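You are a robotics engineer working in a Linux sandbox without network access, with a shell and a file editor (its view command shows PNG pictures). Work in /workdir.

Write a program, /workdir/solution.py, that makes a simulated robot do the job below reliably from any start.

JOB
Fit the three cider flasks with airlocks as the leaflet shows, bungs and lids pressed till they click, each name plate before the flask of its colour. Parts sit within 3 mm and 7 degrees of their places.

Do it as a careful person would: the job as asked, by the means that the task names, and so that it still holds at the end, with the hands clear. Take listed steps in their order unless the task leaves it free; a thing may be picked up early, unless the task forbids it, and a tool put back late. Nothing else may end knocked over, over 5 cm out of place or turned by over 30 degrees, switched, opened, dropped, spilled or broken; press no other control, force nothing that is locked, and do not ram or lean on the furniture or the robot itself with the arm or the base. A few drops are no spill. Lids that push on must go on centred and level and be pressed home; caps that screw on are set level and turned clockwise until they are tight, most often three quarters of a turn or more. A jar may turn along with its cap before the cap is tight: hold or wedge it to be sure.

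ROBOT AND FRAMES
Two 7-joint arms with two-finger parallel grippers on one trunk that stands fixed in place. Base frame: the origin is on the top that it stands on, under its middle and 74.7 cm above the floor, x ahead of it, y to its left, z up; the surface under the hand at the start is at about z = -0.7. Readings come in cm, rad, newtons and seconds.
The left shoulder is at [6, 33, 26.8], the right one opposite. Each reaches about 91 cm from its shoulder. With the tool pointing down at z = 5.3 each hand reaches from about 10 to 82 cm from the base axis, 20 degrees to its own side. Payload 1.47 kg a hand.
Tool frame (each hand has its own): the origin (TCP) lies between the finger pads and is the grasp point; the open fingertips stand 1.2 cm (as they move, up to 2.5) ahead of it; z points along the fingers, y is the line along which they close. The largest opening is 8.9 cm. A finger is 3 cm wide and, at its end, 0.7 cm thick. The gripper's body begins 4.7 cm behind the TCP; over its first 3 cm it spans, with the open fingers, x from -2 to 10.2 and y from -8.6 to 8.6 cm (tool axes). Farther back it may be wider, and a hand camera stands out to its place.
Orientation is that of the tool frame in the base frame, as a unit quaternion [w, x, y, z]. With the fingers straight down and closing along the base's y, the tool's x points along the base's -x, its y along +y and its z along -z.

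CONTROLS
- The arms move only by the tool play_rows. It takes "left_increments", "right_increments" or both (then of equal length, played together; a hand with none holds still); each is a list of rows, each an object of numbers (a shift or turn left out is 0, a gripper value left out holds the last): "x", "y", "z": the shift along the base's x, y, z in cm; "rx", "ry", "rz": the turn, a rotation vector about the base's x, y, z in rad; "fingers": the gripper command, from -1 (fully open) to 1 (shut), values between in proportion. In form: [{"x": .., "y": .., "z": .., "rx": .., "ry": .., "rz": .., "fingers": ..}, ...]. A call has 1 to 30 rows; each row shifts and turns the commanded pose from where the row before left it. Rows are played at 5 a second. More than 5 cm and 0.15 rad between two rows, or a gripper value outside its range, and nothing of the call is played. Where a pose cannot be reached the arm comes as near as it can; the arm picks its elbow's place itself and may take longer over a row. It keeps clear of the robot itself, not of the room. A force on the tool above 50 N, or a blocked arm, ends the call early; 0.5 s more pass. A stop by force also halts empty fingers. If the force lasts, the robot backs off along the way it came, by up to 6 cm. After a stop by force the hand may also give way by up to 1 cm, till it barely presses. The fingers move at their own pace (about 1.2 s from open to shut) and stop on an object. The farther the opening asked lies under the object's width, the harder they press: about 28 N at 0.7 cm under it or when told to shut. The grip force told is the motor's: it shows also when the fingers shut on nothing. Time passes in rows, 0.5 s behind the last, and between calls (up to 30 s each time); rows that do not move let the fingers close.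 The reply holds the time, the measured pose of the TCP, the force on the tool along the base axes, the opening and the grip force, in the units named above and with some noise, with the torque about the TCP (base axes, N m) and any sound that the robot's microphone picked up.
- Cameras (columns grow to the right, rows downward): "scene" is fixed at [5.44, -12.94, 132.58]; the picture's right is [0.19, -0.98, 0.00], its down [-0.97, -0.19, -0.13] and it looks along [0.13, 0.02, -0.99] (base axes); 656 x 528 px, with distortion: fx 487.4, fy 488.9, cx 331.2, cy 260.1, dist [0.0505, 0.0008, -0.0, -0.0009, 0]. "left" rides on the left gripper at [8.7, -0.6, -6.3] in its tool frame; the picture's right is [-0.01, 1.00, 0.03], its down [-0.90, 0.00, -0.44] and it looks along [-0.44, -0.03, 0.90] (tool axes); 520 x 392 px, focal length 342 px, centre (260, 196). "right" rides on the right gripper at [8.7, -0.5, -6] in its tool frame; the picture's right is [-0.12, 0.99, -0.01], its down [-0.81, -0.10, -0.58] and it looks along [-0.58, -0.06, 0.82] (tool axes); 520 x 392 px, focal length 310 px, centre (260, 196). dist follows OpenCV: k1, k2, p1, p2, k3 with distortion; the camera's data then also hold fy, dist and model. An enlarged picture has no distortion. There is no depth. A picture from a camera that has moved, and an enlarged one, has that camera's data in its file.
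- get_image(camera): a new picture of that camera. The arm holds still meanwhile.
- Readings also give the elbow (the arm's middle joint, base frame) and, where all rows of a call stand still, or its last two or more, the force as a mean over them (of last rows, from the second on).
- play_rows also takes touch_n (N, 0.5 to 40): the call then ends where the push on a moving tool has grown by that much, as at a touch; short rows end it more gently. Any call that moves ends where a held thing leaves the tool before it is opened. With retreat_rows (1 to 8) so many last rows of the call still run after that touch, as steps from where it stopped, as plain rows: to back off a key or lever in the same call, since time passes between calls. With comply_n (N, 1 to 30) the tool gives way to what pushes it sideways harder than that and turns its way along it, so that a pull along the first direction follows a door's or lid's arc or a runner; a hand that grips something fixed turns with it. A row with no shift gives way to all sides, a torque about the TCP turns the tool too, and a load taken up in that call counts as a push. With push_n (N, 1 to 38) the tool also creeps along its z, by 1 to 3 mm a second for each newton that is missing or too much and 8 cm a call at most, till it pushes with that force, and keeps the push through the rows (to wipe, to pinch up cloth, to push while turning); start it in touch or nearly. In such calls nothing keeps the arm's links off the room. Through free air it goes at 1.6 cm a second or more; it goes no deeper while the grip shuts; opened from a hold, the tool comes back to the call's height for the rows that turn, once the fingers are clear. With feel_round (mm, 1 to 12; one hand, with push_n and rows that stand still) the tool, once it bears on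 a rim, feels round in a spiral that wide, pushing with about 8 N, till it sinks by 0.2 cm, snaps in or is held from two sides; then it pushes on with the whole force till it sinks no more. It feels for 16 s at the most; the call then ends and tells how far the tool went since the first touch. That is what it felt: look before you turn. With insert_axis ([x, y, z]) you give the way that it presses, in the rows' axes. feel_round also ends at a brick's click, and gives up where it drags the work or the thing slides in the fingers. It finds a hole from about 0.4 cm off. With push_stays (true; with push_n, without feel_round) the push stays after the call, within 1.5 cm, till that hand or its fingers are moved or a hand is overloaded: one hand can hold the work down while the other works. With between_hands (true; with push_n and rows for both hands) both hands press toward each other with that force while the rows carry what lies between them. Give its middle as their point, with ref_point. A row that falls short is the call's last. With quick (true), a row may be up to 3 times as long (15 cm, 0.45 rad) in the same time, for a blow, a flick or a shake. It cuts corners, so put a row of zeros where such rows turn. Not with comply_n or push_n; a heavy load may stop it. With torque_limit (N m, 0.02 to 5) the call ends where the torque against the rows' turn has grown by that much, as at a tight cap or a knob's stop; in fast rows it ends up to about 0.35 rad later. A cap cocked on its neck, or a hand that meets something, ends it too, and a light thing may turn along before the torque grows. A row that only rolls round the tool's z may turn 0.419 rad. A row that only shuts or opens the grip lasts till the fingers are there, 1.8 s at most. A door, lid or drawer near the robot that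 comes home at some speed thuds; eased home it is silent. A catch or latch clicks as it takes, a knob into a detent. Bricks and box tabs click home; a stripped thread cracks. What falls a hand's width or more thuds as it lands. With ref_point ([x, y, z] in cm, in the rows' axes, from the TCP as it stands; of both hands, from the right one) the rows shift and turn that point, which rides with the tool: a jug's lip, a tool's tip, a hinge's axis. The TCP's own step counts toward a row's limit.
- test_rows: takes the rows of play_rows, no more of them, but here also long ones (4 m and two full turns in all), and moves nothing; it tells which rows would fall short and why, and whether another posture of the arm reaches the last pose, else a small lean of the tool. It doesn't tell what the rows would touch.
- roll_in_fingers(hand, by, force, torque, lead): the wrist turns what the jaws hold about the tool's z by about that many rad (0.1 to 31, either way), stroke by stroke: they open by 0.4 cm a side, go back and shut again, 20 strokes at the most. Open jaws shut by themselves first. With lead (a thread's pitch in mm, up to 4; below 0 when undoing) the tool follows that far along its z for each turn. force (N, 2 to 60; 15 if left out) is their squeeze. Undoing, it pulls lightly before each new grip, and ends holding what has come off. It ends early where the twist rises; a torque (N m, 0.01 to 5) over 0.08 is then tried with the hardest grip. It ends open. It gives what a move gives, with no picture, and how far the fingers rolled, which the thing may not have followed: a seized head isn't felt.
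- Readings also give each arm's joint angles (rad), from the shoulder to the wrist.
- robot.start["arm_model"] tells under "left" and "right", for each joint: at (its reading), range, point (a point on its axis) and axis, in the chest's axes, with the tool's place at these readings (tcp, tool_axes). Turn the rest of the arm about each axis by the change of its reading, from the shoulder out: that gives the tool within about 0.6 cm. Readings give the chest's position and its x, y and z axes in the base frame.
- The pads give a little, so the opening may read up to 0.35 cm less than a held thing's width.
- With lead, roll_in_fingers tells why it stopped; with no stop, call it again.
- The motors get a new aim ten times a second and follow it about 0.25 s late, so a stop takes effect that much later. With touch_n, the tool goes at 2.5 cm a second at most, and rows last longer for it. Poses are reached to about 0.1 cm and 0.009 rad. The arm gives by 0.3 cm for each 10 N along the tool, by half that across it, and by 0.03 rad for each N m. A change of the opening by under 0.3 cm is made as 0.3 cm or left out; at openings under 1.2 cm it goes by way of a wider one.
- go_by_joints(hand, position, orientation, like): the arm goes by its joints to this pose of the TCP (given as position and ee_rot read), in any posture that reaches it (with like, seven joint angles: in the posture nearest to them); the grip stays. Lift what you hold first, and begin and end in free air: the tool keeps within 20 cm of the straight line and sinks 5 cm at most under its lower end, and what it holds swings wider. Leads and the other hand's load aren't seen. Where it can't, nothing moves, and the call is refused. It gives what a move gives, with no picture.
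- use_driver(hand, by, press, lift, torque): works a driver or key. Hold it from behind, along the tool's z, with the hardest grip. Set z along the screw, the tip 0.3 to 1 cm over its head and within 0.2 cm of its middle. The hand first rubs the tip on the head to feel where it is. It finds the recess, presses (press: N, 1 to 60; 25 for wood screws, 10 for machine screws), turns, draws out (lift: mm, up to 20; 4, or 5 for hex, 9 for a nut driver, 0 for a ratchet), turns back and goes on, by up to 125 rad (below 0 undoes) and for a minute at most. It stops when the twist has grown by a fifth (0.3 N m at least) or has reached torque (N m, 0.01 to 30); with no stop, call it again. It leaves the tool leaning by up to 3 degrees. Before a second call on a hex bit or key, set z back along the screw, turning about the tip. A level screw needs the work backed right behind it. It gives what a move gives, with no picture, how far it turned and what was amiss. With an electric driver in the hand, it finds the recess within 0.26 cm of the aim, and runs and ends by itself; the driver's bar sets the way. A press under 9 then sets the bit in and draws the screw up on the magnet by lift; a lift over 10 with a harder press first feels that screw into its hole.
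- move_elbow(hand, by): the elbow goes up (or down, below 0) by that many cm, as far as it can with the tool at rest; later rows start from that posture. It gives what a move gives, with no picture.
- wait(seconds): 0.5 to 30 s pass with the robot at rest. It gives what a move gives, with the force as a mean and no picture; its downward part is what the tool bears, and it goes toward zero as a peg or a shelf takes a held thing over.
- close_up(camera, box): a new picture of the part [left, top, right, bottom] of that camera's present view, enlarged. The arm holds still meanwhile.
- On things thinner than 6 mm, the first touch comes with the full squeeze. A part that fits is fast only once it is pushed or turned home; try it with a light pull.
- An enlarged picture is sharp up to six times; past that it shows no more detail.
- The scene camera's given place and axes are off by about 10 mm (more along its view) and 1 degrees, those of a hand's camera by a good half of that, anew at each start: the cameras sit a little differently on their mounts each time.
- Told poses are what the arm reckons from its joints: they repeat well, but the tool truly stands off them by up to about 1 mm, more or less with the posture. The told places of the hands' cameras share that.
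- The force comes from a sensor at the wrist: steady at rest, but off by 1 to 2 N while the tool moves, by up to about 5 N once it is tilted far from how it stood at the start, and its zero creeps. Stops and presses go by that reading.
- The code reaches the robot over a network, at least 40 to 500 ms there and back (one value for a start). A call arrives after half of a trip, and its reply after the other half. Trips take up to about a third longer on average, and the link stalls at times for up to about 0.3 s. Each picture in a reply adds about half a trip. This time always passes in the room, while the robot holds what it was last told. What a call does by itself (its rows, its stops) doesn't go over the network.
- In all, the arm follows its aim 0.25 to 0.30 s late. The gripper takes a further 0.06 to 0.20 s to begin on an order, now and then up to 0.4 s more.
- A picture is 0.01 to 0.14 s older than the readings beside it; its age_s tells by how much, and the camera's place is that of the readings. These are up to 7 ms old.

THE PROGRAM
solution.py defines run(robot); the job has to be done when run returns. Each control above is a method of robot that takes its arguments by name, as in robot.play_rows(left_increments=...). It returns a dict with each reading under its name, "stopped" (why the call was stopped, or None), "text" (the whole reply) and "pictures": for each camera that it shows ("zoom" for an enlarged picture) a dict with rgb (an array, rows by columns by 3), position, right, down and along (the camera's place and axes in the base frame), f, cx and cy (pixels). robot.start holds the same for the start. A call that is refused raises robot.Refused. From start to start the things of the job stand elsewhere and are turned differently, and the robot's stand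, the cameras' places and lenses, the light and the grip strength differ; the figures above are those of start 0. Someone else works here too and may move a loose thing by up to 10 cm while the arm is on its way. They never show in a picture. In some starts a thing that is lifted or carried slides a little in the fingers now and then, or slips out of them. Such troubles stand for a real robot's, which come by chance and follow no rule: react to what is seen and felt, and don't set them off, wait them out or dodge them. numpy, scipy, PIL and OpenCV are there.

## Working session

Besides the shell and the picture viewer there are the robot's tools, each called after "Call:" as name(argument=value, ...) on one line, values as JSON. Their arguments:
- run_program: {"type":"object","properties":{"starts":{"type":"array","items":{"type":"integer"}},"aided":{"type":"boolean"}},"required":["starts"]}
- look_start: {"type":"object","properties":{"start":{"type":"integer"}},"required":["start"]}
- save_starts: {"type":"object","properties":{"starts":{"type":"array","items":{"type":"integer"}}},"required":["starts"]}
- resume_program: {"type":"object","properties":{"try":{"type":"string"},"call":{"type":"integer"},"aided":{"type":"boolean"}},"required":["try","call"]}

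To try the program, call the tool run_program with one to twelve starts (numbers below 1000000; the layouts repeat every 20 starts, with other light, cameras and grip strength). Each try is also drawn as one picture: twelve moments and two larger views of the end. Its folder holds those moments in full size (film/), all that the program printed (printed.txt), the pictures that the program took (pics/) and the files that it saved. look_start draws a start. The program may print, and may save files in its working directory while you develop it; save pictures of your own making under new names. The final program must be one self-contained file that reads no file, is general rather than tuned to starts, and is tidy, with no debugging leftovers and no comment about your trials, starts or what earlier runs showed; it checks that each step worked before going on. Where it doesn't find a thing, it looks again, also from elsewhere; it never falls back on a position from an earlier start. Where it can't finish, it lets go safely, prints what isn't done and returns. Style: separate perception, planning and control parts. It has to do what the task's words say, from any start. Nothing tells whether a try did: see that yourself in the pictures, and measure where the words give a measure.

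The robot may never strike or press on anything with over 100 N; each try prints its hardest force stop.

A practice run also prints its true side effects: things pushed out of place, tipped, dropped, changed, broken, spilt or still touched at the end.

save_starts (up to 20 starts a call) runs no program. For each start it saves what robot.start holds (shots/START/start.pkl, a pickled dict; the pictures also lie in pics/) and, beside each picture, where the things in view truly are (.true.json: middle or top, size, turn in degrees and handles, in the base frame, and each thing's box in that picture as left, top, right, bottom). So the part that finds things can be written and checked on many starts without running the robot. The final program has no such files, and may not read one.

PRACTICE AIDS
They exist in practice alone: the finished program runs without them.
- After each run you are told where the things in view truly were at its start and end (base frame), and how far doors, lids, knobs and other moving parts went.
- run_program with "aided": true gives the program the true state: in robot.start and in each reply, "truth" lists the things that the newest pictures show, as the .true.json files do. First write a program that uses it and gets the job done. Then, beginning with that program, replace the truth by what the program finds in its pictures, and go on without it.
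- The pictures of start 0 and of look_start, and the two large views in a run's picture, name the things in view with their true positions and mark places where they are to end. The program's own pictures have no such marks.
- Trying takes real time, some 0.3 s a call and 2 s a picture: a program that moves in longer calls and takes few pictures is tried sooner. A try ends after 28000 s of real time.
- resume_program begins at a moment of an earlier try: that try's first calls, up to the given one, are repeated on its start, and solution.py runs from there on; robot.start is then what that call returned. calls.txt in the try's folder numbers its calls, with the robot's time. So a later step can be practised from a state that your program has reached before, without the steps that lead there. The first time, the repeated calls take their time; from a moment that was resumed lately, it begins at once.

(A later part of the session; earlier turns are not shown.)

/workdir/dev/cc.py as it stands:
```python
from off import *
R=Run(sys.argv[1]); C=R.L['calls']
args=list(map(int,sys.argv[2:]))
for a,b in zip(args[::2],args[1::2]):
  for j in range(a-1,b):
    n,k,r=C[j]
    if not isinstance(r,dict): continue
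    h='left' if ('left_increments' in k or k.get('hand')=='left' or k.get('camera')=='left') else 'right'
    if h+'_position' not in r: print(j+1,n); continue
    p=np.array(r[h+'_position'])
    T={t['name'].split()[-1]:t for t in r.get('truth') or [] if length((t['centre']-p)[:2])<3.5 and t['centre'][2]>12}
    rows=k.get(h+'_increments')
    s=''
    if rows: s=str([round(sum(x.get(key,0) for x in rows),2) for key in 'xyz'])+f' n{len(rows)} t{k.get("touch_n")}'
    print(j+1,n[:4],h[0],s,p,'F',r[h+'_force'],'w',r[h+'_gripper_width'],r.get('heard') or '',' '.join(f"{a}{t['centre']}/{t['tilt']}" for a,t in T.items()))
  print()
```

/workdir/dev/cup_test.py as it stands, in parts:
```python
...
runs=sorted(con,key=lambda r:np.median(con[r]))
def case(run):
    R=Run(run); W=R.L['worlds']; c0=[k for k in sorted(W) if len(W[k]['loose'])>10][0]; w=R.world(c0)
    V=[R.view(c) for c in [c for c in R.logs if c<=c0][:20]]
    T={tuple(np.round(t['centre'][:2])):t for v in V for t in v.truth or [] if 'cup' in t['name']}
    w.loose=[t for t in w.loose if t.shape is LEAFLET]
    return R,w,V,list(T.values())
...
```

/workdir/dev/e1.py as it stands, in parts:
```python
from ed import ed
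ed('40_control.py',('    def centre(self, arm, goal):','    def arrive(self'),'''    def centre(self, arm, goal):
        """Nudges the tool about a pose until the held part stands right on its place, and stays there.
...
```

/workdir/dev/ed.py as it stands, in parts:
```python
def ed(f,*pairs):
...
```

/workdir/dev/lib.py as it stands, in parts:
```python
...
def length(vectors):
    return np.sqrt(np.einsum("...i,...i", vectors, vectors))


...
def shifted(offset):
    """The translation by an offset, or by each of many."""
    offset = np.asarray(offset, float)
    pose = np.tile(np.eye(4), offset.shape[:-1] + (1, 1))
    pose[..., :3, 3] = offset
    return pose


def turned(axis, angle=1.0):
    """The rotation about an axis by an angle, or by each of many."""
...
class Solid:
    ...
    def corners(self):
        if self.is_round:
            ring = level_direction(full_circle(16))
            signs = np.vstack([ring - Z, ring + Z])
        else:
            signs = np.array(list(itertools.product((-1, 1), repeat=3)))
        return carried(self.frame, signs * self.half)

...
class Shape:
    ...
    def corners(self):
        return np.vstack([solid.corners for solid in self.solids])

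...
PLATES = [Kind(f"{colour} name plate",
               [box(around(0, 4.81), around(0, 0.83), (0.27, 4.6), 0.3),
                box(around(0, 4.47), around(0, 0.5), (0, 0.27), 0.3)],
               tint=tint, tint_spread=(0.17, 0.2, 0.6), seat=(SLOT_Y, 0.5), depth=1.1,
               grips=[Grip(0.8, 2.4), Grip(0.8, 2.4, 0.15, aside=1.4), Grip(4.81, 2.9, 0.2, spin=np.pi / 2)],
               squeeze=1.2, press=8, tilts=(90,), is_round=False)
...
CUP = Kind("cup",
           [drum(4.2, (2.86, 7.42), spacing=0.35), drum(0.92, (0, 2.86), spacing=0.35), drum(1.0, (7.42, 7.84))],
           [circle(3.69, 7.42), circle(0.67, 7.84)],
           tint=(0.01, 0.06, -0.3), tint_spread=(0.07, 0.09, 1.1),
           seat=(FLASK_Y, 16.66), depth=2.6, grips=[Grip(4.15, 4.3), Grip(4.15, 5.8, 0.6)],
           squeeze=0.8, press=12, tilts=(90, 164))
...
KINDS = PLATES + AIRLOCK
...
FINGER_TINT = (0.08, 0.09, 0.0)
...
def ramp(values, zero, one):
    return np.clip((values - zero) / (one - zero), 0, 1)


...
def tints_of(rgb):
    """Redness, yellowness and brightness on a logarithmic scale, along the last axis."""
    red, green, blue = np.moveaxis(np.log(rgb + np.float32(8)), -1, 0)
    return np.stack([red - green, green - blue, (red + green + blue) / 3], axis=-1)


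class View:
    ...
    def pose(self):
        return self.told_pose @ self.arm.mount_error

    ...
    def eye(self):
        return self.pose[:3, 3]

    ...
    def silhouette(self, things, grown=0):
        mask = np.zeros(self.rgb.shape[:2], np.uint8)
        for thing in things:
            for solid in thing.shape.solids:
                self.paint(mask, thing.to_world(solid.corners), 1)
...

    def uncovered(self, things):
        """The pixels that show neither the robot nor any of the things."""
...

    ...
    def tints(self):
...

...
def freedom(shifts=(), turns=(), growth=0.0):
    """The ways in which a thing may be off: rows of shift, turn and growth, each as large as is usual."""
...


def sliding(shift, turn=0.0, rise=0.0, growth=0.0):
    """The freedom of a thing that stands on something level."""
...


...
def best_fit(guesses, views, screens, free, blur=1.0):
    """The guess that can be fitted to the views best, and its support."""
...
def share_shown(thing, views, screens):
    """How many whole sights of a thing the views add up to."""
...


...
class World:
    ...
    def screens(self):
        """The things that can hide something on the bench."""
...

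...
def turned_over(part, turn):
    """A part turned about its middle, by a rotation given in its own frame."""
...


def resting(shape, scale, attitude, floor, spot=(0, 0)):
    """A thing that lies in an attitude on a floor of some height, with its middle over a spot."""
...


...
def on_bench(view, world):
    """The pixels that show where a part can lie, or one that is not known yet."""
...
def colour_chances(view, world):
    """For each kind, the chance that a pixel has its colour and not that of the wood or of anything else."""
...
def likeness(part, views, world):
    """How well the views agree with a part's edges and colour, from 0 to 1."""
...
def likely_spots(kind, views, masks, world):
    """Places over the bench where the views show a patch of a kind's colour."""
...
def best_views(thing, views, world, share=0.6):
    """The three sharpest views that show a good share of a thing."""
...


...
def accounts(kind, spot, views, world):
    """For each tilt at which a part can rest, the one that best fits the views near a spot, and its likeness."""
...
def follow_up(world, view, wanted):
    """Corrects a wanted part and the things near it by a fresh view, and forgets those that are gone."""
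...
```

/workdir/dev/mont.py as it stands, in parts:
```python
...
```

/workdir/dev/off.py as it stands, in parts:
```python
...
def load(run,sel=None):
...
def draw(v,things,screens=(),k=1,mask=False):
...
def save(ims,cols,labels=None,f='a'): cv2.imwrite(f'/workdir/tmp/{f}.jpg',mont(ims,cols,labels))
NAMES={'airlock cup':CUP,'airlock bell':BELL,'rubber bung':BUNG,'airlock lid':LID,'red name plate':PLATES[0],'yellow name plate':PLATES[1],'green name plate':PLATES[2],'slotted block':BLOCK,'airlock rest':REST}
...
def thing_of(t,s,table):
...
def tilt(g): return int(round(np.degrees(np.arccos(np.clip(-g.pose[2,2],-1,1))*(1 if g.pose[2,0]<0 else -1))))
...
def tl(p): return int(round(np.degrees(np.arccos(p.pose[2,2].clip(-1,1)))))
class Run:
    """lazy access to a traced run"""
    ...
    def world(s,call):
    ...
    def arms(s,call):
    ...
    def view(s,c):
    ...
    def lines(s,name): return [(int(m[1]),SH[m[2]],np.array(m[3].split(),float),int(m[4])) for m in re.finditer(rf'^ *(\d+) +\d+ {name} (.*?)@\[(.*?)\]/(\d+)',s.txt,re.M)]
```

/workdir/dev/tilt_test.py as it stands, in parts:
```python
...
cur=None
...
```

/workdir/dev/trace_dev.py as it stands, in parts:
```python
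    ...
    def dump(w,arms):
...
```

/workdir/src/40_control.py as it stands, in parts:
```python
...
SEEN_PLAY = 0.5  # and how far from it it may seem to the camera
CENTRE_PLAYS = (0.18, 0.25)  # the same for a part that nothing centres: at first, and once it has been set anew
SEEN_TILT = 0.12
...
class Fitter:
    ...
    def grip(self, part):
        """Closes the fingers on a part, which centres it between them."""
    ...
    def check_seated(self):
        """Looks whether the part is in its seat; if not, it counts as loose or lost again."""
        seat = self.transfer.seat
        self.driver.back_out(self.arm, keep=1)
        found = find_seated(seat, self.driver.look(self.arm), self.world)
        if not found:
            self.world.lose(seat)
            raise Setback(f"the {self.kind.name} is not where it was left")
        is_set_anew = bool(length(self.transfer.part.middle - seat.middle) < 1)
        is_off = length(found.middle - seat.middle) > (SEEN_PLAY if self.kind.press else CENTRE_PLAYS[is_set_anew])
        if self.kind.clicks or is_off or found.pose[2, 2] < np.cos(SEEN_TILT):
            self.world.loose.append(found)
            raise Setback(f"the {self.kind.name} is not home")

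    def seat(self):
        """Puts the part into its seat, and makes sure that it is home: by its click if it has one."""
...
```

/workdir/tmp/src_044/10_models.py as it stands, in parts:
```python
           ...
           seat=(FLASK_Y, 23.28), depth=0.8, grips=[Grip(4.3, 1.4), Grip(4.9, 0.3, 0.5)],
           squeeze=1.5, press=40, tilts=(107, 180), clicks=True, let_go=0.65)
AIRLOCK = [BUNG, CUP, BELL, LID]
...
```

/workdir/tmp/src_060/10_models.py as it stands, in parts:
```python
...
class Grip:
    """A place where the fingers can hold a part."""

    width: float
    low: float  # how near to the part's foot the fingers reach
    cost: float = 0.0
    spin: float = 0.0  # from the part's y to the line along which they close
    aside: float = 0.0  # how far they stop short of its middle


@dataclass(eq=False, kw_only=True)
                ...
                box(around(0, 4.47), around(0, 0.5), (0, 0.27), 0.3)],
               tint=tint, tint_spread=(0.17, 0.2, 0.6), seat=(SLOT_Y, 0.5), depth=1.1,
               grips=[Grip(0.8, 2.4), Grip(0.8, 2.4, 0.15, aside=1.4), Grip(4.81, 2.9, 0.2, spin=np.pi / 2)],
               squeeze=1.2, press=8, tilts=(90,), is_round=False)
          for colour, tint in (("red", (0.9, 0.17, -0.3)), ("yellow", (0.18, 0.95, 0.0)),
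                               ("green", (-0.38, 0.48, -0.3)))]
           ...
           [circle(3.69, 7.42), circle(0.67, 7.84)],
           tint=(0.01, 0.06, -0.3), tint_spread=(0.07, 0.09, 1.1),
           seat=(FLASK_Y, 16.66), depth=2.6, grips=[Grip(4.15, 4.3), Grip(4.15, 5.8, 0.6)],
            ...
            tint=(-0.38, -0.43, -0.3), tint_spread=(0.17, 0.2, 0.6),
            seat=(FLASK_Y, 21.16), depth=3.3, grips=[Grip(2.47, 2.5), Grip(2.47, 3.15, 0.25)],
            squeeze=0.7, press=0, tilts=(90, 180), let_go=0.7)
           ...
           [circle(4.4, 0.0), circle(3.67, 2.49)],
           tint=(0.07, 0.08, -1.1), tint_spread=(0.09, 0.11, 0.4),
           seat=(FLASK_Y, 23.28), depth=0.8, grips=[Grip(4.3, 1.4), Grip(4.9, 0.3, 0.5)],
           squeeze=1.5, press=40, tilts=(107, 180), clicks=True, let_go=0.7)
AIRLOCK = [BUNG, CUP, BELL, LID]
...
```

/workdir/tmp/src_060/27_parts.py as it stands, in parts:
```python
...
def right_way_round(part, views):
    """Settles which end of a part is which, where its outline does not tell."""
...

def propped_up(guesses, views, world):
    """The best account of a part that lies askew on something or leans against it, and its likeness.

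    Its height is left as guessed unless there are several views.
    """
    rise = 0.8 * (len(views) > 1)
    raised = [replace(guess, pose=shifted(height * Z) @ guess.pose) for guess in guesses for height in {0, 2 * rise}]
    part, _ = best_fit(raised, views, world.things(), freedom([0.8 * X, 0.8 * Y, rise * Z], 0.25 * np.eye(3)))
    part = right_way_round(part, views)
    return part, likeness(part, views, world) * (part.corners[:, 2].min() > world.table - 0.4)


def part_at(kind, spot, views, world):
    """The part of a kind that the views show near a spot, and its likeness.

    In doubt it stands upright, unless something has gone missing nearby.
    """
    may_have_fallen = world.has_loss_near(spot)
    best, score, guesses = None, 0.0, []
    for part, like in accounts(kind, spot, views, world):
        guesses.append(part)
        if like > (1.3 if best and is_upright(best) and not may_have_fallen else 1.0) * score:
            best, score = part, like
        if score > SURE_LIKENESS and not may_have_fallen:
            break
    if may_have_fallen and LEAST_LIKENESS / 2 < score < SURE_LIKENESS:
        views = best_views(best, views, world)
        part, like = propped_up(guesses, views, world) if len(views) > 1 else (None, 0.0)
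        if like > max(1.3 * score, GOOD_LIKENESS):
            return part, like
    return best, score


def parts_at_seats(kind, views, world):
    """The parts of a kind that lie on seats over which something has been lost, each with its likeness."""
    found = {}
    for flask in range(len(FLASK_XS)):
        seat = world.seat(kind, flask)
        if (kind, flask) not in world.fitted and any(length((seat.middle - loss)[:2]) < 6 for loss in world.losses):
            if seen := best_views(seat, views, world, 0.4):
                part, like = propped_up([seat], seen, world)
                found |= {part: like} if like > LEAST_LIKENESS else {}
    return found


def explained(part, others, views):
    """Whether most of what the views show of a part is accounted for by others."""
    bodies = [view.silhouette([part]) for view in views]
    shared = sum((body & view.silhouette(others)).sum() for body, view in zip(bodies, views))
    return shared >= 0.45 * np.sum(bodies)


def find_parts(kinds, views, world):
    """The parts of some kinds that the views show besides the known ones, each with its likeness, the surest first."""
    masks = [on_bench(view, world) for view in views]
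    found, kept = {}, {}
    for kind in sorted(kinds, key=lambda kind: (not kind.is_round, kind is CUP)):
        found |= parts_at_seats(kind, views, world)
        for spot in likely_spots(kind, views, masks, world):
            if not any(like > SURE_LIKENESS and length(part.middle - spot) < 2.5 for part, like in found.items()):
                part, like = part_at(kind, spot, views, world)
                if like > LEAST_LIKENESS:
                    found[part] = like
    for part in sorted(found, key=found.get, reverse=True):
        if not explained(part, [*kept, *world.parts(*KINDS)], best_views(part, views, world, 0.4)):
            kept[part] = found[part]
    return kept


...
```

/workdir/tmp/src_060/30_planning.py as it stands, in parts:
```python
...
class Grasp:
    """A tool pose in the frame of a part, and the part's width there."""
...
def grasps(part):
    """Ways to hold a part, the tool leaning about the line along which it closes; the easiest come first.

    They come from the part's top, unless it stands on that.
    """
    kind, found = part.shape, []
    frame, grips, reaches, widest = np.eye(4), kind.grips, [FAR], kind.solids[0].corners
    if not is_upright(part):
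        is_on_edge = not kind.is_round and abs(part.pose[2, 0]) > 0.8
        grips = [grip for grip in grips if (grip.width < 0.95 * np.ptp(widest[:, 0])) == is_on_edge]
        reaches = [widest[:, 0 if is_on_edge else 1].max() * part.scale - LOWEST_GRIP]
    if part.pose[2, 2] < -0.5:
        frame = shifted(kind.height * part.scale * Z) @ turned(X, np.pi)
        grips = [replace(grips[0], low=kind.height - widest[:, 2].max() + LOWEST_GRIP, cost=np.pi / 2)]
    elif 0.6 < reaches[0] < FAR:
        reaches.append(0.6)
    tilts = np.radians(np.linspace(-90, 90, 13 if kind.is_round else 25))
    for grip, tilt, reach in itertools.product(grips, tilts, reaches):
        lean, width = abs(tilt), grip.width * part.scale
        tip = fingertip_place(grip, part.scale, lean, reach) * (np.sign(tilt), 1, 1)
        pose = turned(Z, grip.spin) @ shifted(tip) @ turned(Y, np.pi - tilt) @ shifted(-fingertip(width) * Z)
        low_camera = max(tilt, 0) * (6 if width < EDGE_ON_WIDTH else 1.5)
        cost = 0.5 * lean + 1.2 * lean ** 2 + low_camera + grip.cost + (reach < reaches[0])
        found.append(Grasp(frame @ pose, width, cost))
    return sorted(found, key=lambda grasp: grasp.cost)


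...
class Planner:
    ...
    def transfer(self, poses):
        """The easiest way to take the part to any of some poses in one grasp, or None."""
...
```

```bash
cd /workdir/dev; cat > t1.py <<'E'
from cup_test import *
CUP.tint,CUP.tint_spread=(.0,.04,-.3),(.05,.065,1.1)
R,w,V,T=case(runs[8]); print([t['centre'] for t in T],len(V))
masks=[on_bench(v,w) for v in V]
print([s.round(1) for s in likely_spots(CUP,V,masks,w)])
p=thing_of(T[2],w.rack.scale,0); bv=best_views(p,V,w); ims=[]
for v in bv:
    ims+=[draw(v,[p]),np.uint8(255*v.chances[CUP]*on_bench(v,w))[...,None].repeat(3,2)]
R=Run('061_start241')
for c in (113,115,180,249):
    w=R.world(c-1); v=R.view(c); p=[t for t in w.loose if t.shape is PLATES[0]][0]; colour_chances(v,w)
    seen,s=best_fit([p],[v],w.screens(),sliding(.3)); T=[t for t in v.truth if 'red' in t['name']][0]
    print(c,p.middle-T['centre'],seen.middle-T['centre'],s,likeness(seen,[v],w),share_shown(p,[v],w.screens()),v.chances[p.shape][v.silhouette([p])&v.uncovered([])].mean(),np.median(v.tints[v.silhouette([p])&v.uncovered([])],axis=0))
    ims.append(draw(v,[seen]))
save([cv2.resize(i,None,fx=.7,fy=.7) for i in ims],4)
E
python t1.py
```

```text
[[55.6, 42.5, 2.8], [92.1, 47.8, 2.8], [86.5, 63.5, 2.8]] 10
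[array([56. , 43. ,  3.7]), array([95.5, 50. ,  3.7]), array([90. , 47.5,  3.7]), array([77.5, 11. ,  3.7]), array([62.5, 10.5,  3.7]), array([46.5, -3.5,  3.7]), array([89. , 19. ,  3.7]), array([112.5,  25. ,   3.7]), array([14. , -8.5,  3.7]), array([ 11.5, -12. ,   3.7]), array([104. ,  28. ,   3.7]), array([88. ,  4. ,  3.7])]
113 [-0.17  0.01  0.16] [ 0.02 -0.08  0.16] 0.5327868501361533 0.43735302623705036 0.6716417910447762 0.6484582 [ 0.81 -0.05  4.07]
115 [-0.17  0.01  0.16] [ 0.18 -0.1   0.16] 0.4931387125751736 0.3545711944754397 0.6567164179104478 0.4884808 [ 1.06 -0.05  3.87]
180 [-0.08 -0.03  0.16] [ 0.24 -0.08  0.16] 0.47960404942454327 0.32944803014013047 0.6567164179104478 0.4527193 [ 1.14 -0.05  3.88]
249 [-0.05 -0.01  0.16] [0.08 0.12 0.16] 0.3463466498882554 0.2375497811557346 0.6567164179104478 0.4523173 [ 1.17 -0.06  3.94]
```

View /workdir/tmp/a.jpg

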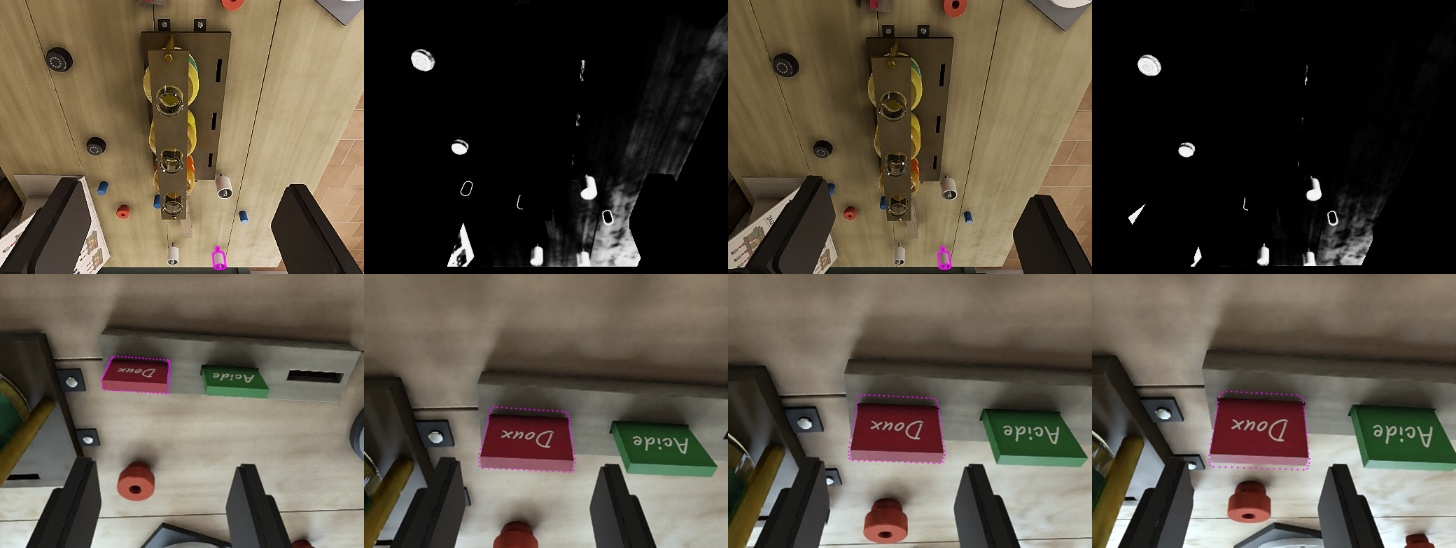

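```bash
cd /workdir/dev; cat > t1.py <<'E'
from off import *
D=sum([pickle.load(open(f'/workdir/data/tints{i}.pkl','rb')) for i in (0,1)],[])
keys=sorted({(d['run'],d['side']) for d in D})
cast={k:tints_of(np.median([d['fing'] for d in D if (d['run'],d['side'])==k],axis=0))[:2]-FINGER_TINT[:2] for k in keys}
for K in KINDS:
    S=[d for d in D if d['kind']==K.name]
    raw=np.array([d['tint'][:2] for d in S]); bal=raw-np.array([cast[d['run'],d['side']] for d in S]); br=np.array([d['tint'][2]-d['wood'][2] for d in S])
    print(K.name,K.tint,K.tint_spread,'raw',raw.mean(0),raw.std(0),'bal',bal.mean(0),bal.std(0),np.percentile(bal,[1,99],axis=0).T.round(2).tolist(),'br %.2f %.2f'%(br.mean(),br.std()),np.percentile(br,[1,99]))
E
python t1.py; cat > close_data.py <<'E'
from off import *
out=[]; part=int(sys.argv[1]); t0=time.time()
D=sum([pickle.load(open(f'/workdir/data/tints{i}.pkl','rb')) for i in (0,1)],[])
for run in sorted({d['run'] for d in D},reverse=True)[part::2]:
    if time.time()-t0>200: break
    R=Run(run); s=None
    for c,K,pos,t_ in R.lines('follow_up'):
      for cc in (c,c+2):
        if cc not in R.logs or not R.logs[cc].get('truth'): continue
        w=R.world(c); v=R.view(cc); T=[t for t in v.truth if NAMES.get(t['name']) is K and length(pos-t['centre'])<1.5 and t['tilt']<3]
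        if not T: continue
        p=thing_of(T[0],w.rack.scale,0); m=(cv2.erode(np.uint8(v.silhouette([p])),np.ones((9,9),np.uint8))>0)&v.uncovered([])
        if m.sum()<200: continue
        ti=v.tints; b=on_bench(v,w); wood=np.median(ti[b] if b.mean()>.02 else ti.reshape(-1,3),axis=0)
        out.append((run,cc,K.name,ti[m][::max(1,m.sum()//100)][:100],wood))
pickle.dump(out,open(f'/workdir/data/close{part}.pkl','wb')); print(len(out),len({o[0] for o in out}))
E
export OMP_NUM_THREADS=1; (timeout 560 python close_data.py 0 & timeout 560 python close_data.py 1; wait)
cat > t2.py <<'E'
from off import *
D=sum([pickle.load(open(f'/workdir/data/close{i}.pkl','rb')) for i in (0,1)],[])
for K in KINDS:
    S=[d for d in D if d[2]==K.name]; m=np.array([np.median(d[3],axis=0)-d[4]*Z for d in S])
    print(K.name,len(S),m.mean(0),m.std(0),np.percentile(m,[1,99],axis=0).T.round(2).tolist())
E
python t2.py
```

```text
red name plate (0.9, 0.17, -0.3) (0.17, 0.2, 0.6) raw [0.79 0.18] [0.13 0.14] bal [0.79 0.18] [0.13 0.12] [[0.43, 1.06], [-0.05, 0.52]] br -0.64 0.24 [-1.18 -0.15]
yellow name plate (0.18, 0.95, 0.0) (0.17, 0.2, 0.6) raw [0.21 0.88] [0.08 0.19] bal [0.21 0.88] [0.06 0.17] [[0.1, 0.34], [0.52, 1.35]] br -0.29 0.25 [-0.85  0.19]
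green name plate (-0.38, 0.48, -0.3) (0.17, 0.2, 0.6) raw [-0.28  0.46] [0.1  0.08] bal [-0.28  0.46] [0.09 0.06] [[-0.5, -0.0], [0.35, 0.6]] br -0.60 0.24 [-1.12 -0.13]
bung (0.73, 0.5, -0.2) (0.17, 0.2, 0.6) raw [0.73 0.5 ] [0.09 0.16] bal [0.74 0.5 ] [0.09 0.15] [[0.52, 0.94], [0.23, 0.99]] br -0.50 0.25 [-1.14  0.  ]
cup (0.01, 0.06, -0.3) (0.07, 0.09, 1.1) raw [0.02 0.07] [0.05 0.06] bal [0.02 0.07] [0.02 0.03] [[-0.03, 0.08], [0.0, 0.14]] br 0.04 0.22 [-0.56  0.45]
bell (-0.38, -0.43, -0.3) (0.17, 0.2, 0.6) raw [-0.33 -0.38] [0.14 0.1 ] bal [-0.33 -0.38] [0.13 0.09] [[-0.62, -0.06], [-0.55, -0.15]] br -0.39 0.22 [-0.98  0.11]
lid (0.07, 0.08, -1.1) (0.09, 0.11, 0.4) raw [0.09 0.08] [0.06 0.07] bal [0.09 0.08] [0.03 0.04] [[0.04, 0.17], [0.0, 0.17]] br -1.04 0.22 [-1.58 -0.41]
1115 39
1147 39
red name plate 160 [ 1.05  0.14 -0.66] [0.12 0.2  0.27] [[0.85, 1.35], [-0.12, 0.83], [-1.24, -0.23]]
yellow name plate 169 [ 0.23  1.03 -0.25] [0.13 0.22 0.27] [[-0.29, 0.54], [0.37, 1.72], [-0.84, 0.18]]
green name plate 163 [-0.47  0.53 -0.64] [0.06 0.09 0.3 ] [[-0.61, -0.34], [0.3, 0.74], [-1.2, 0.02]]
bung 473 [ 0.74  0.48 -0.44] [0.08 0.15 0.19] [[0.54, 0.93], [0.21, 0.98], [-0.93, -0.03]]
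cup 380 [-0.    0.05 -0.19] [0.02 0.03 0.36] [[-0.05, 0.04], [-0.03, 0.11], [-1.11, 0.47]]
bell 470 [-0.5  -0.47 -0.48] [0.13 0.07 0.2 ] [[-0.81, -0.26], [-0.62, -0.32], [-0.94, -0.11]]
lid 447 [ 0.05  0.02 -0.97] [0.03 0.04 0.26] [[-0.01, 0.15], [-0.09, 0.13], [-1.53, -0.34]]
```

```bash
cd /workdir/dev; cat > e.py <<'E'
from ed import ed
ed('10_models.py','''tint=tint, tint_spread=(0.17, 0.2, 0.6)''','''tint=tint, tint_spread=(0.19, 0.2, 0.6)''',
'("red", (0.9, 0.17, -0.3))','("red", (0.95, 0.15, -0.3))',
'tint=(0.01, 0.06, -0.3), tint_spread=(0.07, 0.09, 1.1)','tint=(0.0, 0.045, -0.3), tint_spread=(0.05, 0.065, 1.1)',
'tint=(0.07, 0.08, -1.1)','tint=(0.07, 0.06, -1.1)',
'clicks=True, let_go=0.7','clicks=True, let_go=0.6',
'''    aside: float = 0.0  # how far they stop short of its middle
''','''    aside: float = 0.0  # how far they stop short of its middle
    most_lean: float = np.pi  # of the tool against the part's axis
''','Grip(2.47, 3.15, 0.25)','Grip(2.47, 3.15, 0.25, most_lean=0.0)')
ed('30_planning.py','''        cost = 0.5 * lean + 1.2 * lean ** 2 + low_camera + grip.cost + (reach < reaches[0])
        found.append(Grasp(frame @ pose, width, cost))
''','''        cost = (0.5 + 3 * kind.let_go) * lean + 1.2 * lean ** 2 + low_camera + grip.cost + (reach < max(reaches))
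        if lean <= grip.most_lean:
            found.append(Grasp(frame @ pose, width, cost))
''')
ed('27_parts.py','return shared >= 0.45 * np.sum(bodies)','return shared > 0.45 * np.sum(bodies)',
'best_views(seat, views, world, 0.4)','best_views(seat, views, world, 0.3)',
'best_views(part, views, world, 0.4))','best_views(part, views, world, 0.3))')
ed('40_control.py','''CENTRE_PLAYS = (0.18, 0.25)  # the same for a part that nothing centres: at first, and once it has been set anew''','''CENTRE_PLAY = 0.26  # the same for a part that nothing centres''',
'''        is_set_anew = bool(length(self.transfer.part.middle - seat.middle) < 1)
''','','CENTRE_PLAYS[is_set_anew]','CENTRE_PLAY')
E
python e.py; python build.py; ls /tmp/tilt.pkl && timeout 300 python tilt_test.py; ./tr.sh 061_start249 100 200 | cut -c1-150
```

```text
2607 lines
/tmp/tilt.pkl
129 109 true 90 facing 0.92 | flat 90 [ 0.01 -0.05  0.04] 0.52 l0.47 | free 86 n4 [ 0.04 -0.05 -0.06] 0.58 x1.11 0.3s
129 134 true 90 facing 0.86 | flat 90 [0.01 0.09 0.04] 0.62 l0.57 | free 91 n1 [-0.    0.01 -0.17] 0.68 x1.09 0.2s
201 113 true 90 facing 0.91 | flat 90 [ 0.05 -0.03  0.02] 0.58 l0.56 | free 91 n2 [ 0.01 -0.05 -0.13] 0.60 x1.03 0.2s
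219 61 true 90 facing 0.97 | flat 90 [-0.05 -0.04  0.04] 0.64 l0.63 | free 88 n2 [-0.05 -0.04  0.03] 0.66 x1.02 0.2s
219 80 true 90 facing 0.86 | flat 90 [-0.01 -0.01  0.04] 0.61 l0.60 | free 81 n9 [ 0.02 -0.19  0.05] 0.65 x1.06 0.2s
220 72 true 90 facing 0.84 | flat 90 [-0.01  0.01  0.03] 0.73 l0.72 | free 89 n1 [-0.    0.02  0.02] 0.73 x1.00 0.3s
220 101 true 90 facing 0.77 | flat 90 [0.01 0.06 0.03] 0.74 l0.72 | free 90 n1 [ 0.04  0.08 -0.02] 0.75 x1.01 0.3s
220 130 true 90 facing 0.40 | flat 90 [0.05 0.06 0.03] 0.77 l0.75 | free 91 n1 [0.1  0.08 0.01] 0.78 x1.02 0.3s
220 157 true 90 facing 0.58 | flat 90 [0.03 0.05 0.03] 0.77 l0.75 | free 91 n1 [ 0.09  0.07 -0.02] 0.78 x1.02 0.3s
221 116 true 90 facing 0.80 | flat 90 [0.12 0.08 0.01] 0.60 l0.51 | free 90 n1 [ 0.13 -0.04 -0.19] 0.63 x1.06 0.3s
237 65 true 90 facing 0.01 | flat 0 [-0.03  0.43  0.49] 0.57 l0.52 | free 2 n88 [ 0.16  0.17 -0.61] 0.71 x1.25 0.2s
237 84 true 90 facing 0.01 | flat 0 [ 0.19 -0.16  0.49] 0.54 l0.49 | free 2 n88 [ 0.16  0.17 -0.59] 0.71 x1.32 0.2s
237 85 true 90 facing 0.01 | flat 90 [ 0.07  0.09 -0.11] 0.61 l0.56 | free 97 n88 [-0.16  0.92 -0.39] 0.64 x1.05 0.3s
237 123 true 90 facing 0.02 | flat 90 [-0.37 -0.21 -0.01] 0.55 l0.50 | free 94 n90 [-0.08 -0.11 -0.11] 0.60 x1.08 0.3s
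249 133 true 108 facing 0.91 | flat 90 [-0.07  0.05 -0.84] 0.45 l0.43 | free 105 n16 [ 0.03 -0.09 -0.05] 0.65 x1.46 0.3s
249 174 true 59 facing 0.82 | flat 90 [ 0.69  0.1  -1.04] 0.33 l0.32 | free 84 n68 [-0.19 -0.05  0.19] 0.58 x1.74 0.3s
249 179 true 59 facing 0.61 | flat 25 [-0.14  0.12  0.99] 0.33 l0.31 | free 50 n40 [ 0.09 -0.04 -0.2 ] 0.65 x1.98 0.3s
249 184 true 59 facing 0.39 | flat 0 [0.44 0.26 0.99] 0.31 l0.29 | free 51 n39 [ 0.14  0.03 -0.11] 0.66 x2.12 0.3s
249 201 true 59 facing 0.94 | flat 90 [ 0.59  0.07 -1.04] 0.34 l0.33 | free 79 n22 [ 0.01 -0.02  0.67] 0.49 x1.46 0.3s
249 206 true 59 facing 0.54 | flat 0 [-0.04 -0.08  0.99] 0.25 l0.23 | free 48 n42 [ 0.25  0.12 -0.11] 0.69 x2.81 0.3s
249 211 true 59 facing 0.05 | flat 24 [-0.59 -0.35  0.99] 0.24 l0.21 | free 60 n30 [-0.09 -0.12 -0.12] 0.62 x2.60 0.3s
249 228 true 59 facing 0.93 | flat 90 [ 0.62  0.03 -1.04] 0.34 l0.33 | free 47 n43 [ 0.3   0.94 -2.11] 0.45 x1.31 0.3s
249 235 true 59 facing 0.04 | flat 0 [1.09 0.83 0.99] 0.29 l0.27 | free 52 n38 [-0.19 -0.11 -0.41] 0.62 x2.13 0.3s
249 256 true 66 facing 0.88 | flat 57 [-0.1  -0.1   0.31] 0.51 l0.49 | free 58 n32 [ 0.02 -0.04 -0.17] 0.62 x1.23 0.3s
 101 226 follow_up green@[56.19 -45.09 3.09]/0 err[-0.11 0.01 -0.01]/0 s0.67 l0.49
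 106 235 set_fingers 3.97 -> 5.21 28.0 
 # stop 109 stopped in row 8 (right hand): the held thing left the tool
 # heard 109 thud
Setback: the green has left the fingers.
 113 244 look_at [56.2 -45.06 2.01] 
 115 247 look_at [56.2 -45.06 2.01] 
 116 250 ==== right bung@[48.36 -48.66 1.64]/0 w4.4 tilt 0->0 seat False 
 120 258 follow_up bung@[48.11 -48.69 1.64]/0 err[0.01 0.01 0.04]/0 s1.00 l0.48
 122 263 has_stayed False 
Setback: the bung has been moved.
 126 268 look_at [48.11 -48.69 2.01] 
 128 272 look_at [48.11 -48.69 2.01] 
 128 272 take_stock views 2 missing [] doubt [] (7s)
 129 282 ==== right green@[47.39 -42.12 0.46]/90 w5.2 tilt 53->38 seat True 
 133 291 follow_up green@[47.63 -42.54 0.46]/90 err[-0.07 0.06 -0.84]/108 s0.84 l0.43
 138 301 set_fingers 3.97 -> 5.28 27.7 
 # refused go_by_joints it found no way there; nothing moved
 148 320 find_held moved [0.05 0.2 0.06] 0.1deg err[0.45 0.56 -0.21]/16 
 148 320 rack_offset [-0.01 0.02 0.] 
 151 324 sink 4.0 -> 0.97 c0 
 152 326 sink 8.0 -> 0.94 c0 
 # stop 153 stopped in row 10 (right hand): it sank and bears again, or is held from two sides
 154 344 sink 8 -> 0.00 c0 
 158 348 rack_offset [0.1 -0.02 0.] 
 158 348 find_seated NoneNoneNone 
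Setback: the green is not where it was left.
 162 357 look_at [38.92 -35.72 2.01] 
 165 363 look_at [38.92 -35.72 2.01] 
 165 363 take_stock views 2 missing [('green', 1)] doubt [green@[36.99 -37.66 0.46]/90] 
 167 367 look_at [58.77 -12.9 1.01] 
 167 367 take_stock views 3 missing [('green', 1)] doubt [green@[36.99 -37.66 0.46]/90] 
 169 371 look_at [36.99 -37.66 0.46] 
 169 371 take_stock views 4 missing [('green', 1)] doubt [green@[36.94 -37.62 0.46]/90] 
 170 375 ==== right green@[36.94 -37.62 0.46]/90 w4.9 tilt 0->0 seat False 
 174 383 follow_up green@[35.9 -38.17 2.49]/25 err[-0.7 -0.37 0.99]/59 s1.00 l0.48
Setback: the green does not lie as it was seen.
 175 386 ==== right green@[35.9 -38.17 2.49]/25 w5.2 tilt 12->15 seat True 
 179 393 follow_up green@[37.28 -37.41 2.49]/0 err[0.68 0.39 0.99]/59 s1.00 l0.40
Setback: the green does not lie as it was seen.
 180 396 ==== right green@[37.28 -37.41 2.49]/0 w5.2 tilt 0->0 seat True 
 184 403 follow_up green@[37.02 -37.54 2.49]/5 err[0.42 0.26 0.99]/59 s1.00 l0.47
 186 407 has_stayed False 
Setback: the green has been moved.
 190 416 look_at [37.02 -37.54 2.01] 
 192 420 look_at [37.02 -37.54 2.01] 
 192 420 take_stock views 2 missing [('green', 1)] doubt [green@[36.99 -37.63 0.46]/90] 
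 194 425 look_at [68.64 -37.7 1.01] 
 194 425 take_stock views 3 missing [('green', 1)] doubt [green@[36.99 -37.63 0.46]/90] 
 196 429 look_at [36.99 -37.63 0.46] 
 196 429 take_stock views 4 missing [('green', 1)] doubt [green@[36.98 -37.62 0.46]/90] 
 197 433 ==== right green@[36.98 -37.62 0.46]/90 w4.9 tilt 15->15 seat False 
```

```bash
cd /workdir/dev; cat > e.py <<'E'
from ed import ed
ed('27_parts.py',('def propped_up','def part_at'),'''def propped_up(guesses, views, world):
    """The best account of a part that lies askew on something or leans against it, and its likeness.

    The height of a round part is left as guessed unless there are several views. A plate is tipped each way,
    less and less, as its outline changes little with its slope.
    """
    rise, things = 0.8 * (len(views) > 1), world.things()
    raised = [replace(guess, pose=shifted(height * Z) @ guess.pose) for guess in guesses for height in {0, 2 * rise}]
    part, _ = best_fit(raised, views, things, freedom([0.8 * X, 0.8 * Y, rise * Z], 0.25 * np.eye(3)))
    for tip in () if part.shape.is_round else (0.6, 0.4, 0.25, 0.12):
        tipped = [turned_over(part, turn) for turn in turned(tip * np.array([0 * X, X, -X, Z, -Z]))]
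        tipped = [resting(one.shape, one.scale, one.pose, max(one.corners[:, 2].min(), world.table), one.middle)
                  for one in tipped]
        part, _ = best_fit(tipped, views, things, freedom(1.5 * tip * np.eye(3), tip / 3 * np.eye(3)))
    part = right_way_round(part, views)
    return part, likeness(part, views, world) * (part.corners[:, 2].min() > world.table - 0.5)


''')
E
python e.py; python build.py; cat > t1.py <<'E'
from off import *
R=Run('061_start249')
def show(tag,p,l,v):
    T=[t for t in v.truth if 'green' in t['name']][0]
    print(tag,'true',T['tilt'],'got',p and tl(p),p and (p.middle-T['centre']),'%.2f'%l)
for cs in ((113,115),(162,165),(162,165,169),(190,192),(190,192,196)):
    w=R.world(cs[0]); w.loose=[t for t in w.loose if t.shape is not PLATES[2]]; V=[R.view(c) for c in cs]
    T=[t for t in V[0].truth if 'green' in t['name']][0]; w.losses=[np.array(T['centre'])]; t0=time.time()
    F=find_parts([PLATES[2]],V,w)
    for p,l in F.items(): show(cs,p,l,V[0])
    print('%.1fs'%(time.time()-t0))
cur=None
for run,c,name,tt,pt in pickle.load(open('/tmp/tilt.pkl','rb')):
    if run!=cur: R=Run(run); cur=run
    w=R.world(c); R.arms(c); v=R.view(c)
    p=[t for t in w.loose if t.shape.name==name][0]; T=[t for t in v.truth if t['name']==name][0]; w.losses=[p.middle]; b=tl(p); t0=time.time()
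    follow_up(w,v,p)
    print(run[-3:],c,'true',T['tilt'],'was',b,'got',tl(p),'n%.0f'%np.degrees(np.arccos(abs(p.pose[2,1]))),p.middle-T['centre'],'%.2f'%likeness(p,[v],w),'%.1fs'%(time.time()-t0))
E
timeout 500 python t1.py
```

```text
2613 lines
(113, 115) true 108 got 90 [-0.14 -0.02 -0.84] 0.53
0.8s
(162, 165) true 59 got 90 [ 0.37  0.16 -1.04] 0.37
1.6s
(162, 165, 169) true 59 got 90 [ 0.34  0.18 -1.04] 0.38
2.2s
(190, 192) true 59 got 90 [ 0.39  0.16 -1.04] 0.32
1.4s
(190, 192, 196) true 59 got 90 [ 0.37  0.19 -1.04] 0.38
2.4s
129 109 true 90 was 90 got 90 n0 [ 0.01 -0.05  0.04] 0.47 0.6s
129 134 true 90 was 90 got 90 n0 [0.01 0.09 0.04] 0.57 0.1s
201 113 true 90 was 90 got 90 n0 [ 0.05 -0.03  0.02] 0.56 0.1s
219 61 true 90 was 90 got 90 n0 [-0.05 -0.04  0.04] 0.63 0.1s
219 80 true 90 was 90 got 90 n0 [-0.01 -0.01  0.04] 0.60 0.1s
220 72 true 90 was 90 got 90 nnan [-0.01  0.01  0.03] 0.72 0.1s
220 101 true 90 was 90 got 90 nnan [0.01 0.06 0.03] 0.72 0.1s
220 130 true 90 was 90 got 90 nnan [0.05 0.06 0.03] 0.75 0.1s
220 157 true 90 was 90 got 90 n0 [0.03 0.05 0.03] 0.75 0.1s
221 116 true 90 was 90 got 90 n0 [0.12 0.08 0.01] 0.51 0.6s
237 65 true 90 was 0 got 0 n90 [-0.03  0.43  0.49] 0.53 0.6s
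237 84 true 90 was 0 got 0 n90 [ 0.19 -0.16  0.49] 0.37 0.6s
237 85 true 90 was 90 got 90 n90 [ 0.02  0.2  -0.11] 0.55 0.1s
237 123 true 90 was 90 got 90 n90 [-0.37 -0.21 -0.01] 0.50 0.8s
249 133 true 108 was 90 got 105 n16 [ 0.03 -0.09 -0.05] 0.64 0.7s
249 174 true 59 was 90 got 53 n38 [ 0.09  0.03 -0.07] 0.62 0.7s
249 179 true 59 was 25 got 25 n66 [-0.14  0.12  0.99] 0.31 0.7s
249 184 true 59 was 0 got 57 n33 [ 0.18  0.06 -0.16] 0.64 0.7s
249 201 true 59 was 90 got 50 n40 [ 0.07 -0.01 -0.17] 0.64 0.7s
249 206 true 59 was 0 got 53 n37 [0.17 0.05 0.2 ] 0.60 0.7s
249 211 true 59 was 24 got 60 n30 [-0.08 -0.12 -0.1 ] 0.58 0.7s
249 228 true 59 was 90 got 35 n56 [0.79 0.18 2.44] 0.48 0.7s
249 235 true 59 was 0 got 62 n28 [ 0.14  0.08 -0.19] 0.37 0.8s
249 256 true 66 was 57 got 57 n33 [-0.1  -0.1   0.31] 0.49 0.7s/workdir/dev/t1.py:18: RuntimeWarning: invalid value encountered in arccos
  print(run[-3:],c,'true',T['tilt'],'was',b,'got',tl(p),'n%.0f'%np.degrees(np.arccos(abs(p.pose[2,1]))),p.middle-T['centre'],'%.2f'%likeness(p,[v],w),'%.1fs'%(time.time()-t0))
```

```bash
cd /workdir/dev; cat > t2.py <<'E'
from off import *
R=Run('061_start249')
for cs in ((113,115),(162,165),(162,165,169),(190,192),(190,192,196),(179,),(228,)):
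    w=R.world(cs[0]); w.loose=[t for t in w.loose if t.shape is not PLATES[2]]; V=[R.view(c) for c in cs]
    for v in V: colour_chances(v,w)
    T=[t for t in V[0].truth if 'green' in t['name']][0]; w.losses=[np.array(T['centre'])]; t0=time.time()
    G=dict(accounts(PLATES[2],np.array(T['centre']),V,w)); print(cs,[(tl(p),round(l,2)) for p,l in G.items()])
    for g in [list(G)]+[[g] for g in G]:
        p,l=propped_up(g,V,w); print('   ',tl(p),'n%.0f'%np.degrees(np.arccos(abs(p.pose[2,1]))),p.middle-T['centre'],'%.2f %.2f low %.2f'%(l,likeness(p,V,w),p.corners[:,2].min()-w.table))
E
timeout 500 python t2.py
```

```text
(113, 115) [(0, np.float64(0.32)), (90, np.float64(0.53))]
    106 n21 [-0.   -0.08  0.15] 0.64 0.64 low -0.27
    105 n22 [ 0.04 -0.11  0.26] 0.62 0.62 low -0.19
    106 n21 [-0.   -0.08  0.15] 0.64 0.64 low -0.27
(162, 165) [(0, np.float64(0.3)), (90, np.float64(0.37))]
    45 n45 [-0.11 -0.08  0.48] 0.52 0.52 low -0.01
    49 n41 [-0.16 -0.1   0.5 ] 0.60 0.60 low 0.02
    45 n45 [-0.11 -0.08  0.48] 0.52 0.52 low -0.01
(162, 165, 169) [(0, np.float64(0.32)), (90, np.float64(0.38))]
    45 n45 [-0.12 -0.11  0.51] 0.51 0.51 low 0.02
    49 n41 [-0.18 -0.12  0.5 ] 0.60 0.60 low 0.13
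    45 n45 [-0.12 -0.11  0.51] 0.51 0.51 low 0.02
(190, 192) [(0, np.float64(0.25)), (90, np.float64(0.32))]
    50 n41 [-0.14 -0.12  0.38] 0.60 0.60 low -0.09
    50 n41 [-0.14 -0.11  0.42] 0.60 0.60 low -0.07
    50 n41 [-0.14 -0.12  0.38] 0.60 0.60 low -0.09
(190, 192, 196) [(0, np.float64(0.29)), (90, np.float64(0.38))]
    45 n45 [-0.08 -0.12  0.39] 0.54 0.54 low -0.12
    26 n65 [ 2.68  2.16 -0.16] 0.00 0.18 low -1.23
    45 n45 [-0.08 -0.12  0.39] 0.54 0.54 low -0.12
(179,) [(0, np.float64(0.4)), (90, np.float64(0.11))]
    50 n40 [ 0.09 -0.04 -0.2 ] 0.00 0.63 low -0.59
    50 n40 [ 0.09 -0.04 -0.2 ] 0.00 0.63 low -0.59
    56 n34 [ 0.06 -0.06 -0.15] 0.63 0.63 low -0.30
(228,) [(0, np.float64(0.25)), (90, np.float64(0.12))]
    59 n31 [ 0.09 -0.02 -0.11] 0.64 0.64 low -0.26
    61 n29 [ 0.12 -0.01 -0.14] 0.65 0.65 low -0.17
    59 n31 [ 0.09 -0.02 -0.11] 0.64 0.64 low -0.26
```

```bash
cd /workdir/dev; cat > e.py <<'E'
from ed import ed
ed('27_parts.py','(part.corners[:, 2].min() > world.table - 0.5)','ramp(part.corners[:, 2].min() - world.table, -1.2, -0.4)',
'''        views = best_views(best, views, world)
        part, like = propped_up(guesses, views, world) if len(views) > 1 else (None, 0.0)
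''','''        views = best_views(best, views, world, 0.3)
        part, like = propped_up(guesses, views, world) if len(views) > 1 else (None, 0.0)
''')
E
python e.py; python build.py; timeout 500 python t1.py 2>&1 | grep -v "^\(129\|2[0-3]\)"
```

```text
2613 lines
/workdir/dev/t1.py:18: RuntimeWarning: invalid value encountered in arccos
  print(run[-3:],c,'true',T['tilt'],'was',b,'got',tl(p),'n%.0f'%np.degrees(np.arccos(abs(p.pose[2,1]))),p.middle-T['centre'],'%.2f'%likeness(p,[v],w),'%.1fs'%(time.time()-t0))
(113, 115) true 108 got 90 [-0.14 -0.02 -0.84] 0.53
0.8s
(162, 165) true 59 got 45 [-0.11 -0.08  0.48] 0.52
2.1s
(162, 165, 169) true 59 got 45 [-0.12 -0.11  0.53] 0.52
3.0s
(190, 192) true 59 got 50 [-0.14 -0.12  0.39] 0.60
2.1s
(190, 192, 196) true 59 got 45 [-0.08 -0.12  0.41] 0.55
3.4s
249 133 true 108 was 90 got 105 n16 [ 0.03 -0.09 -0.05] 0.64 0.7s
249 174 true 59 was 90 got 53 n38 [ 0.09  0.03 -0.07] 0.62 0.6s
249 179 true 59 was 25 got 50 n40 [ 0.1  -0.04 -0.21] 0.63 0.7s
249 184 true 59 was 0 got 57 n33 [ 0.18  0.06 -0.16] 0.64 0.7s
249 201 true 59 was 90 got 50 n40 [ 0.07 -0.01 -0.17] 0.64 0.7s
249 206 true 59 was 0 got 53 n37 [0.17 0.05 0.2 ] 0.60 0.7s
249 211 true 59 was 24 got 60 n30 [-0.08 -0.12 -0.1 ] 0.58 0.7s
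249 228 true 59 was 90 got 35 n56 [0.79 0.18 2.44] 0.48 0.7s
249 235 true 59 was 0 got 62 n28 [ 0.14  0.08 -0.19] 0.37 0.8s
249 256 true 66 was 57 got 57 n33 [-0.1  -0.1   0.31] 0.49 0.7s
```

```bash
cd /workdir/dev; python cc.py 061_start249 149 156 | cut -c1-220; grep -h -B1 -A2 "it sank\|feel" ../runs/0[456]*/trace.txt | grep -v "^--" | cut -c1-110 | tail -40
```

```text
149 play r [-0.03, -0.15, 0.11] n1 tNone [ 36.88 -37.29   7.04] F [0.0, -0.1, -0.2] w 5.21  
150 play r [0.1, 0.0, -0.83] n3 t4.0 [ 36.97 -37.27   6.26] F [-0.1, 0.6, 0.1] w 5.21  
151 play r [0.0, 0.0, -2.35] n10 t4.0 [ 37.03 -37.35   5.68] F [-0.4, -0.2, 0.7] w 5.21  
152 play r [0.0, 0.0, -2.17] n9 t8.0 [ 37.04 -37.33   5.65] F [0.2, -0.1, 0.1] w 5.21  
153 play r [0, 0, 0] n10 tNone [ 36.04 -38.18   3.48] F [0.0, -0.4, 0.0] w 5.21  
154 play r [0.0, 0.0, -1.2] n5 t8 [ 36.05 -38.16   3.48] F [-0.3, 0.1, 1.1] w 5.21  
155 play r [0, 0, 0] n2 tNone [ 36.07 -38.18   3.47] F [0.0, -0.3, 0.2] w 5.87  
156 play r [0.81, 0.89, 3.57] n2 tNone [ 36.91 -37.27   7.13] F [-0.2, 0.2, -0.1] w 5.87  

 109  228 sink 8.0 -> 0.98 side [ 0.02 -0.01] clicks 0 
  # stop 110 stopped in row 10 (right hand): it sank and bears again, or is held from two sides; the commanded
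 110  231 insert True clicks 0 
 111  232 sink 8 -> 0.00 side [ 0.03 -0.01] clicks 0 
 165  320 sink 8.0 -> 0.54 side [0.04 0.03] clicks 1 
  # stop 166 stopped in row 10 (right hand): it sank and bears again, or is held from two sides; the commanded
  # heard 166 snap
 166  324 insert True clicks 2 
  89  204 sink 8.0 -> 0.99 side [0.04 0.07] clicks 0 
  # stop 90 stopped in row 10 (right hand): it sank and bears again, or is held from two sides; the commanded 
  90  207 insert True clicks 0 
  91  208 sink 8 -> 0.00 side [0.01 0.  ] clicks 0 
 152  326 sink 8.0 -> 0.94 side [ 0.06 -0.04] clicks 0 
  # stop 153 stopped in row 10 (right hand): it sank and bears again, or is held from two sides; the commanded
 153  343 insert True clicks 0 
 154  344 sink 8 -> 0.00 side [0.01 0.02] clicks 0 
 125  249 sink 8.0 -> 0.80 side [-0.03  0.05] clicks 0 
  # stop 126 stopped in row 10 (right hand): it sank and bears again, or is held from two sides; the commanded
 126  256 insert True clicks 0 
 127  257 sink 8 -> 0.00 side [-0.01  0.04] clicks 0 
 219  394 sink 8.0 -> 0.38 side [0.06 0.06] clicks 2 
  # stop 220 stopped in row 10 (left hand): it sank and bears again, or is held from two sides; the commanded 
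  # heard 220 snap
 220  403 insert True clicks 3 
 249  443 sink 8.0 -> 2.03 side [0.03 0.04] clicks 3 
  # stop 250 stopped in row 10 (left hand): it sank and bears again, or is held from two sides; the commanded 
 250  448 insert True clicks 3 
 251  450 sink 12 -> -0.01 side [0. 0.] clicks 3 
  85  177 sink 8.0 -> 0.80 side [-0.03  0.  ] clicks 0 
  # stop 86 stopped in row 10 (right hand): it sank and bears again, or is held from two sides; the commanded 
  86  184 insert_edge_on True clicks 0 
  87  185 sink 8 -> 0.00 side [-0.01 -0.01] clicks 0 
 332  624 sink 8.0 -> 2.01 side [ 0.01 -0.02] clicks 3 
  # stop 333 stopped in row 10 (left hand): it sank and bears again, or is held from two sides; the commanded 
 333  628 insert True clicks 3 
 334  630 sink 12 -> -0.01 side [0.01 0.01] clicks 3 
 188  432 sink 8.0 -> 0.63 side [-0.06 -0.01] clicks 1 
  # stop 189 stopped in row 10 (left hand): it sank and bears again, or is held from two sides; the commanded 
  # heard 189 snap
 189  440 insert True clicks 2 
```

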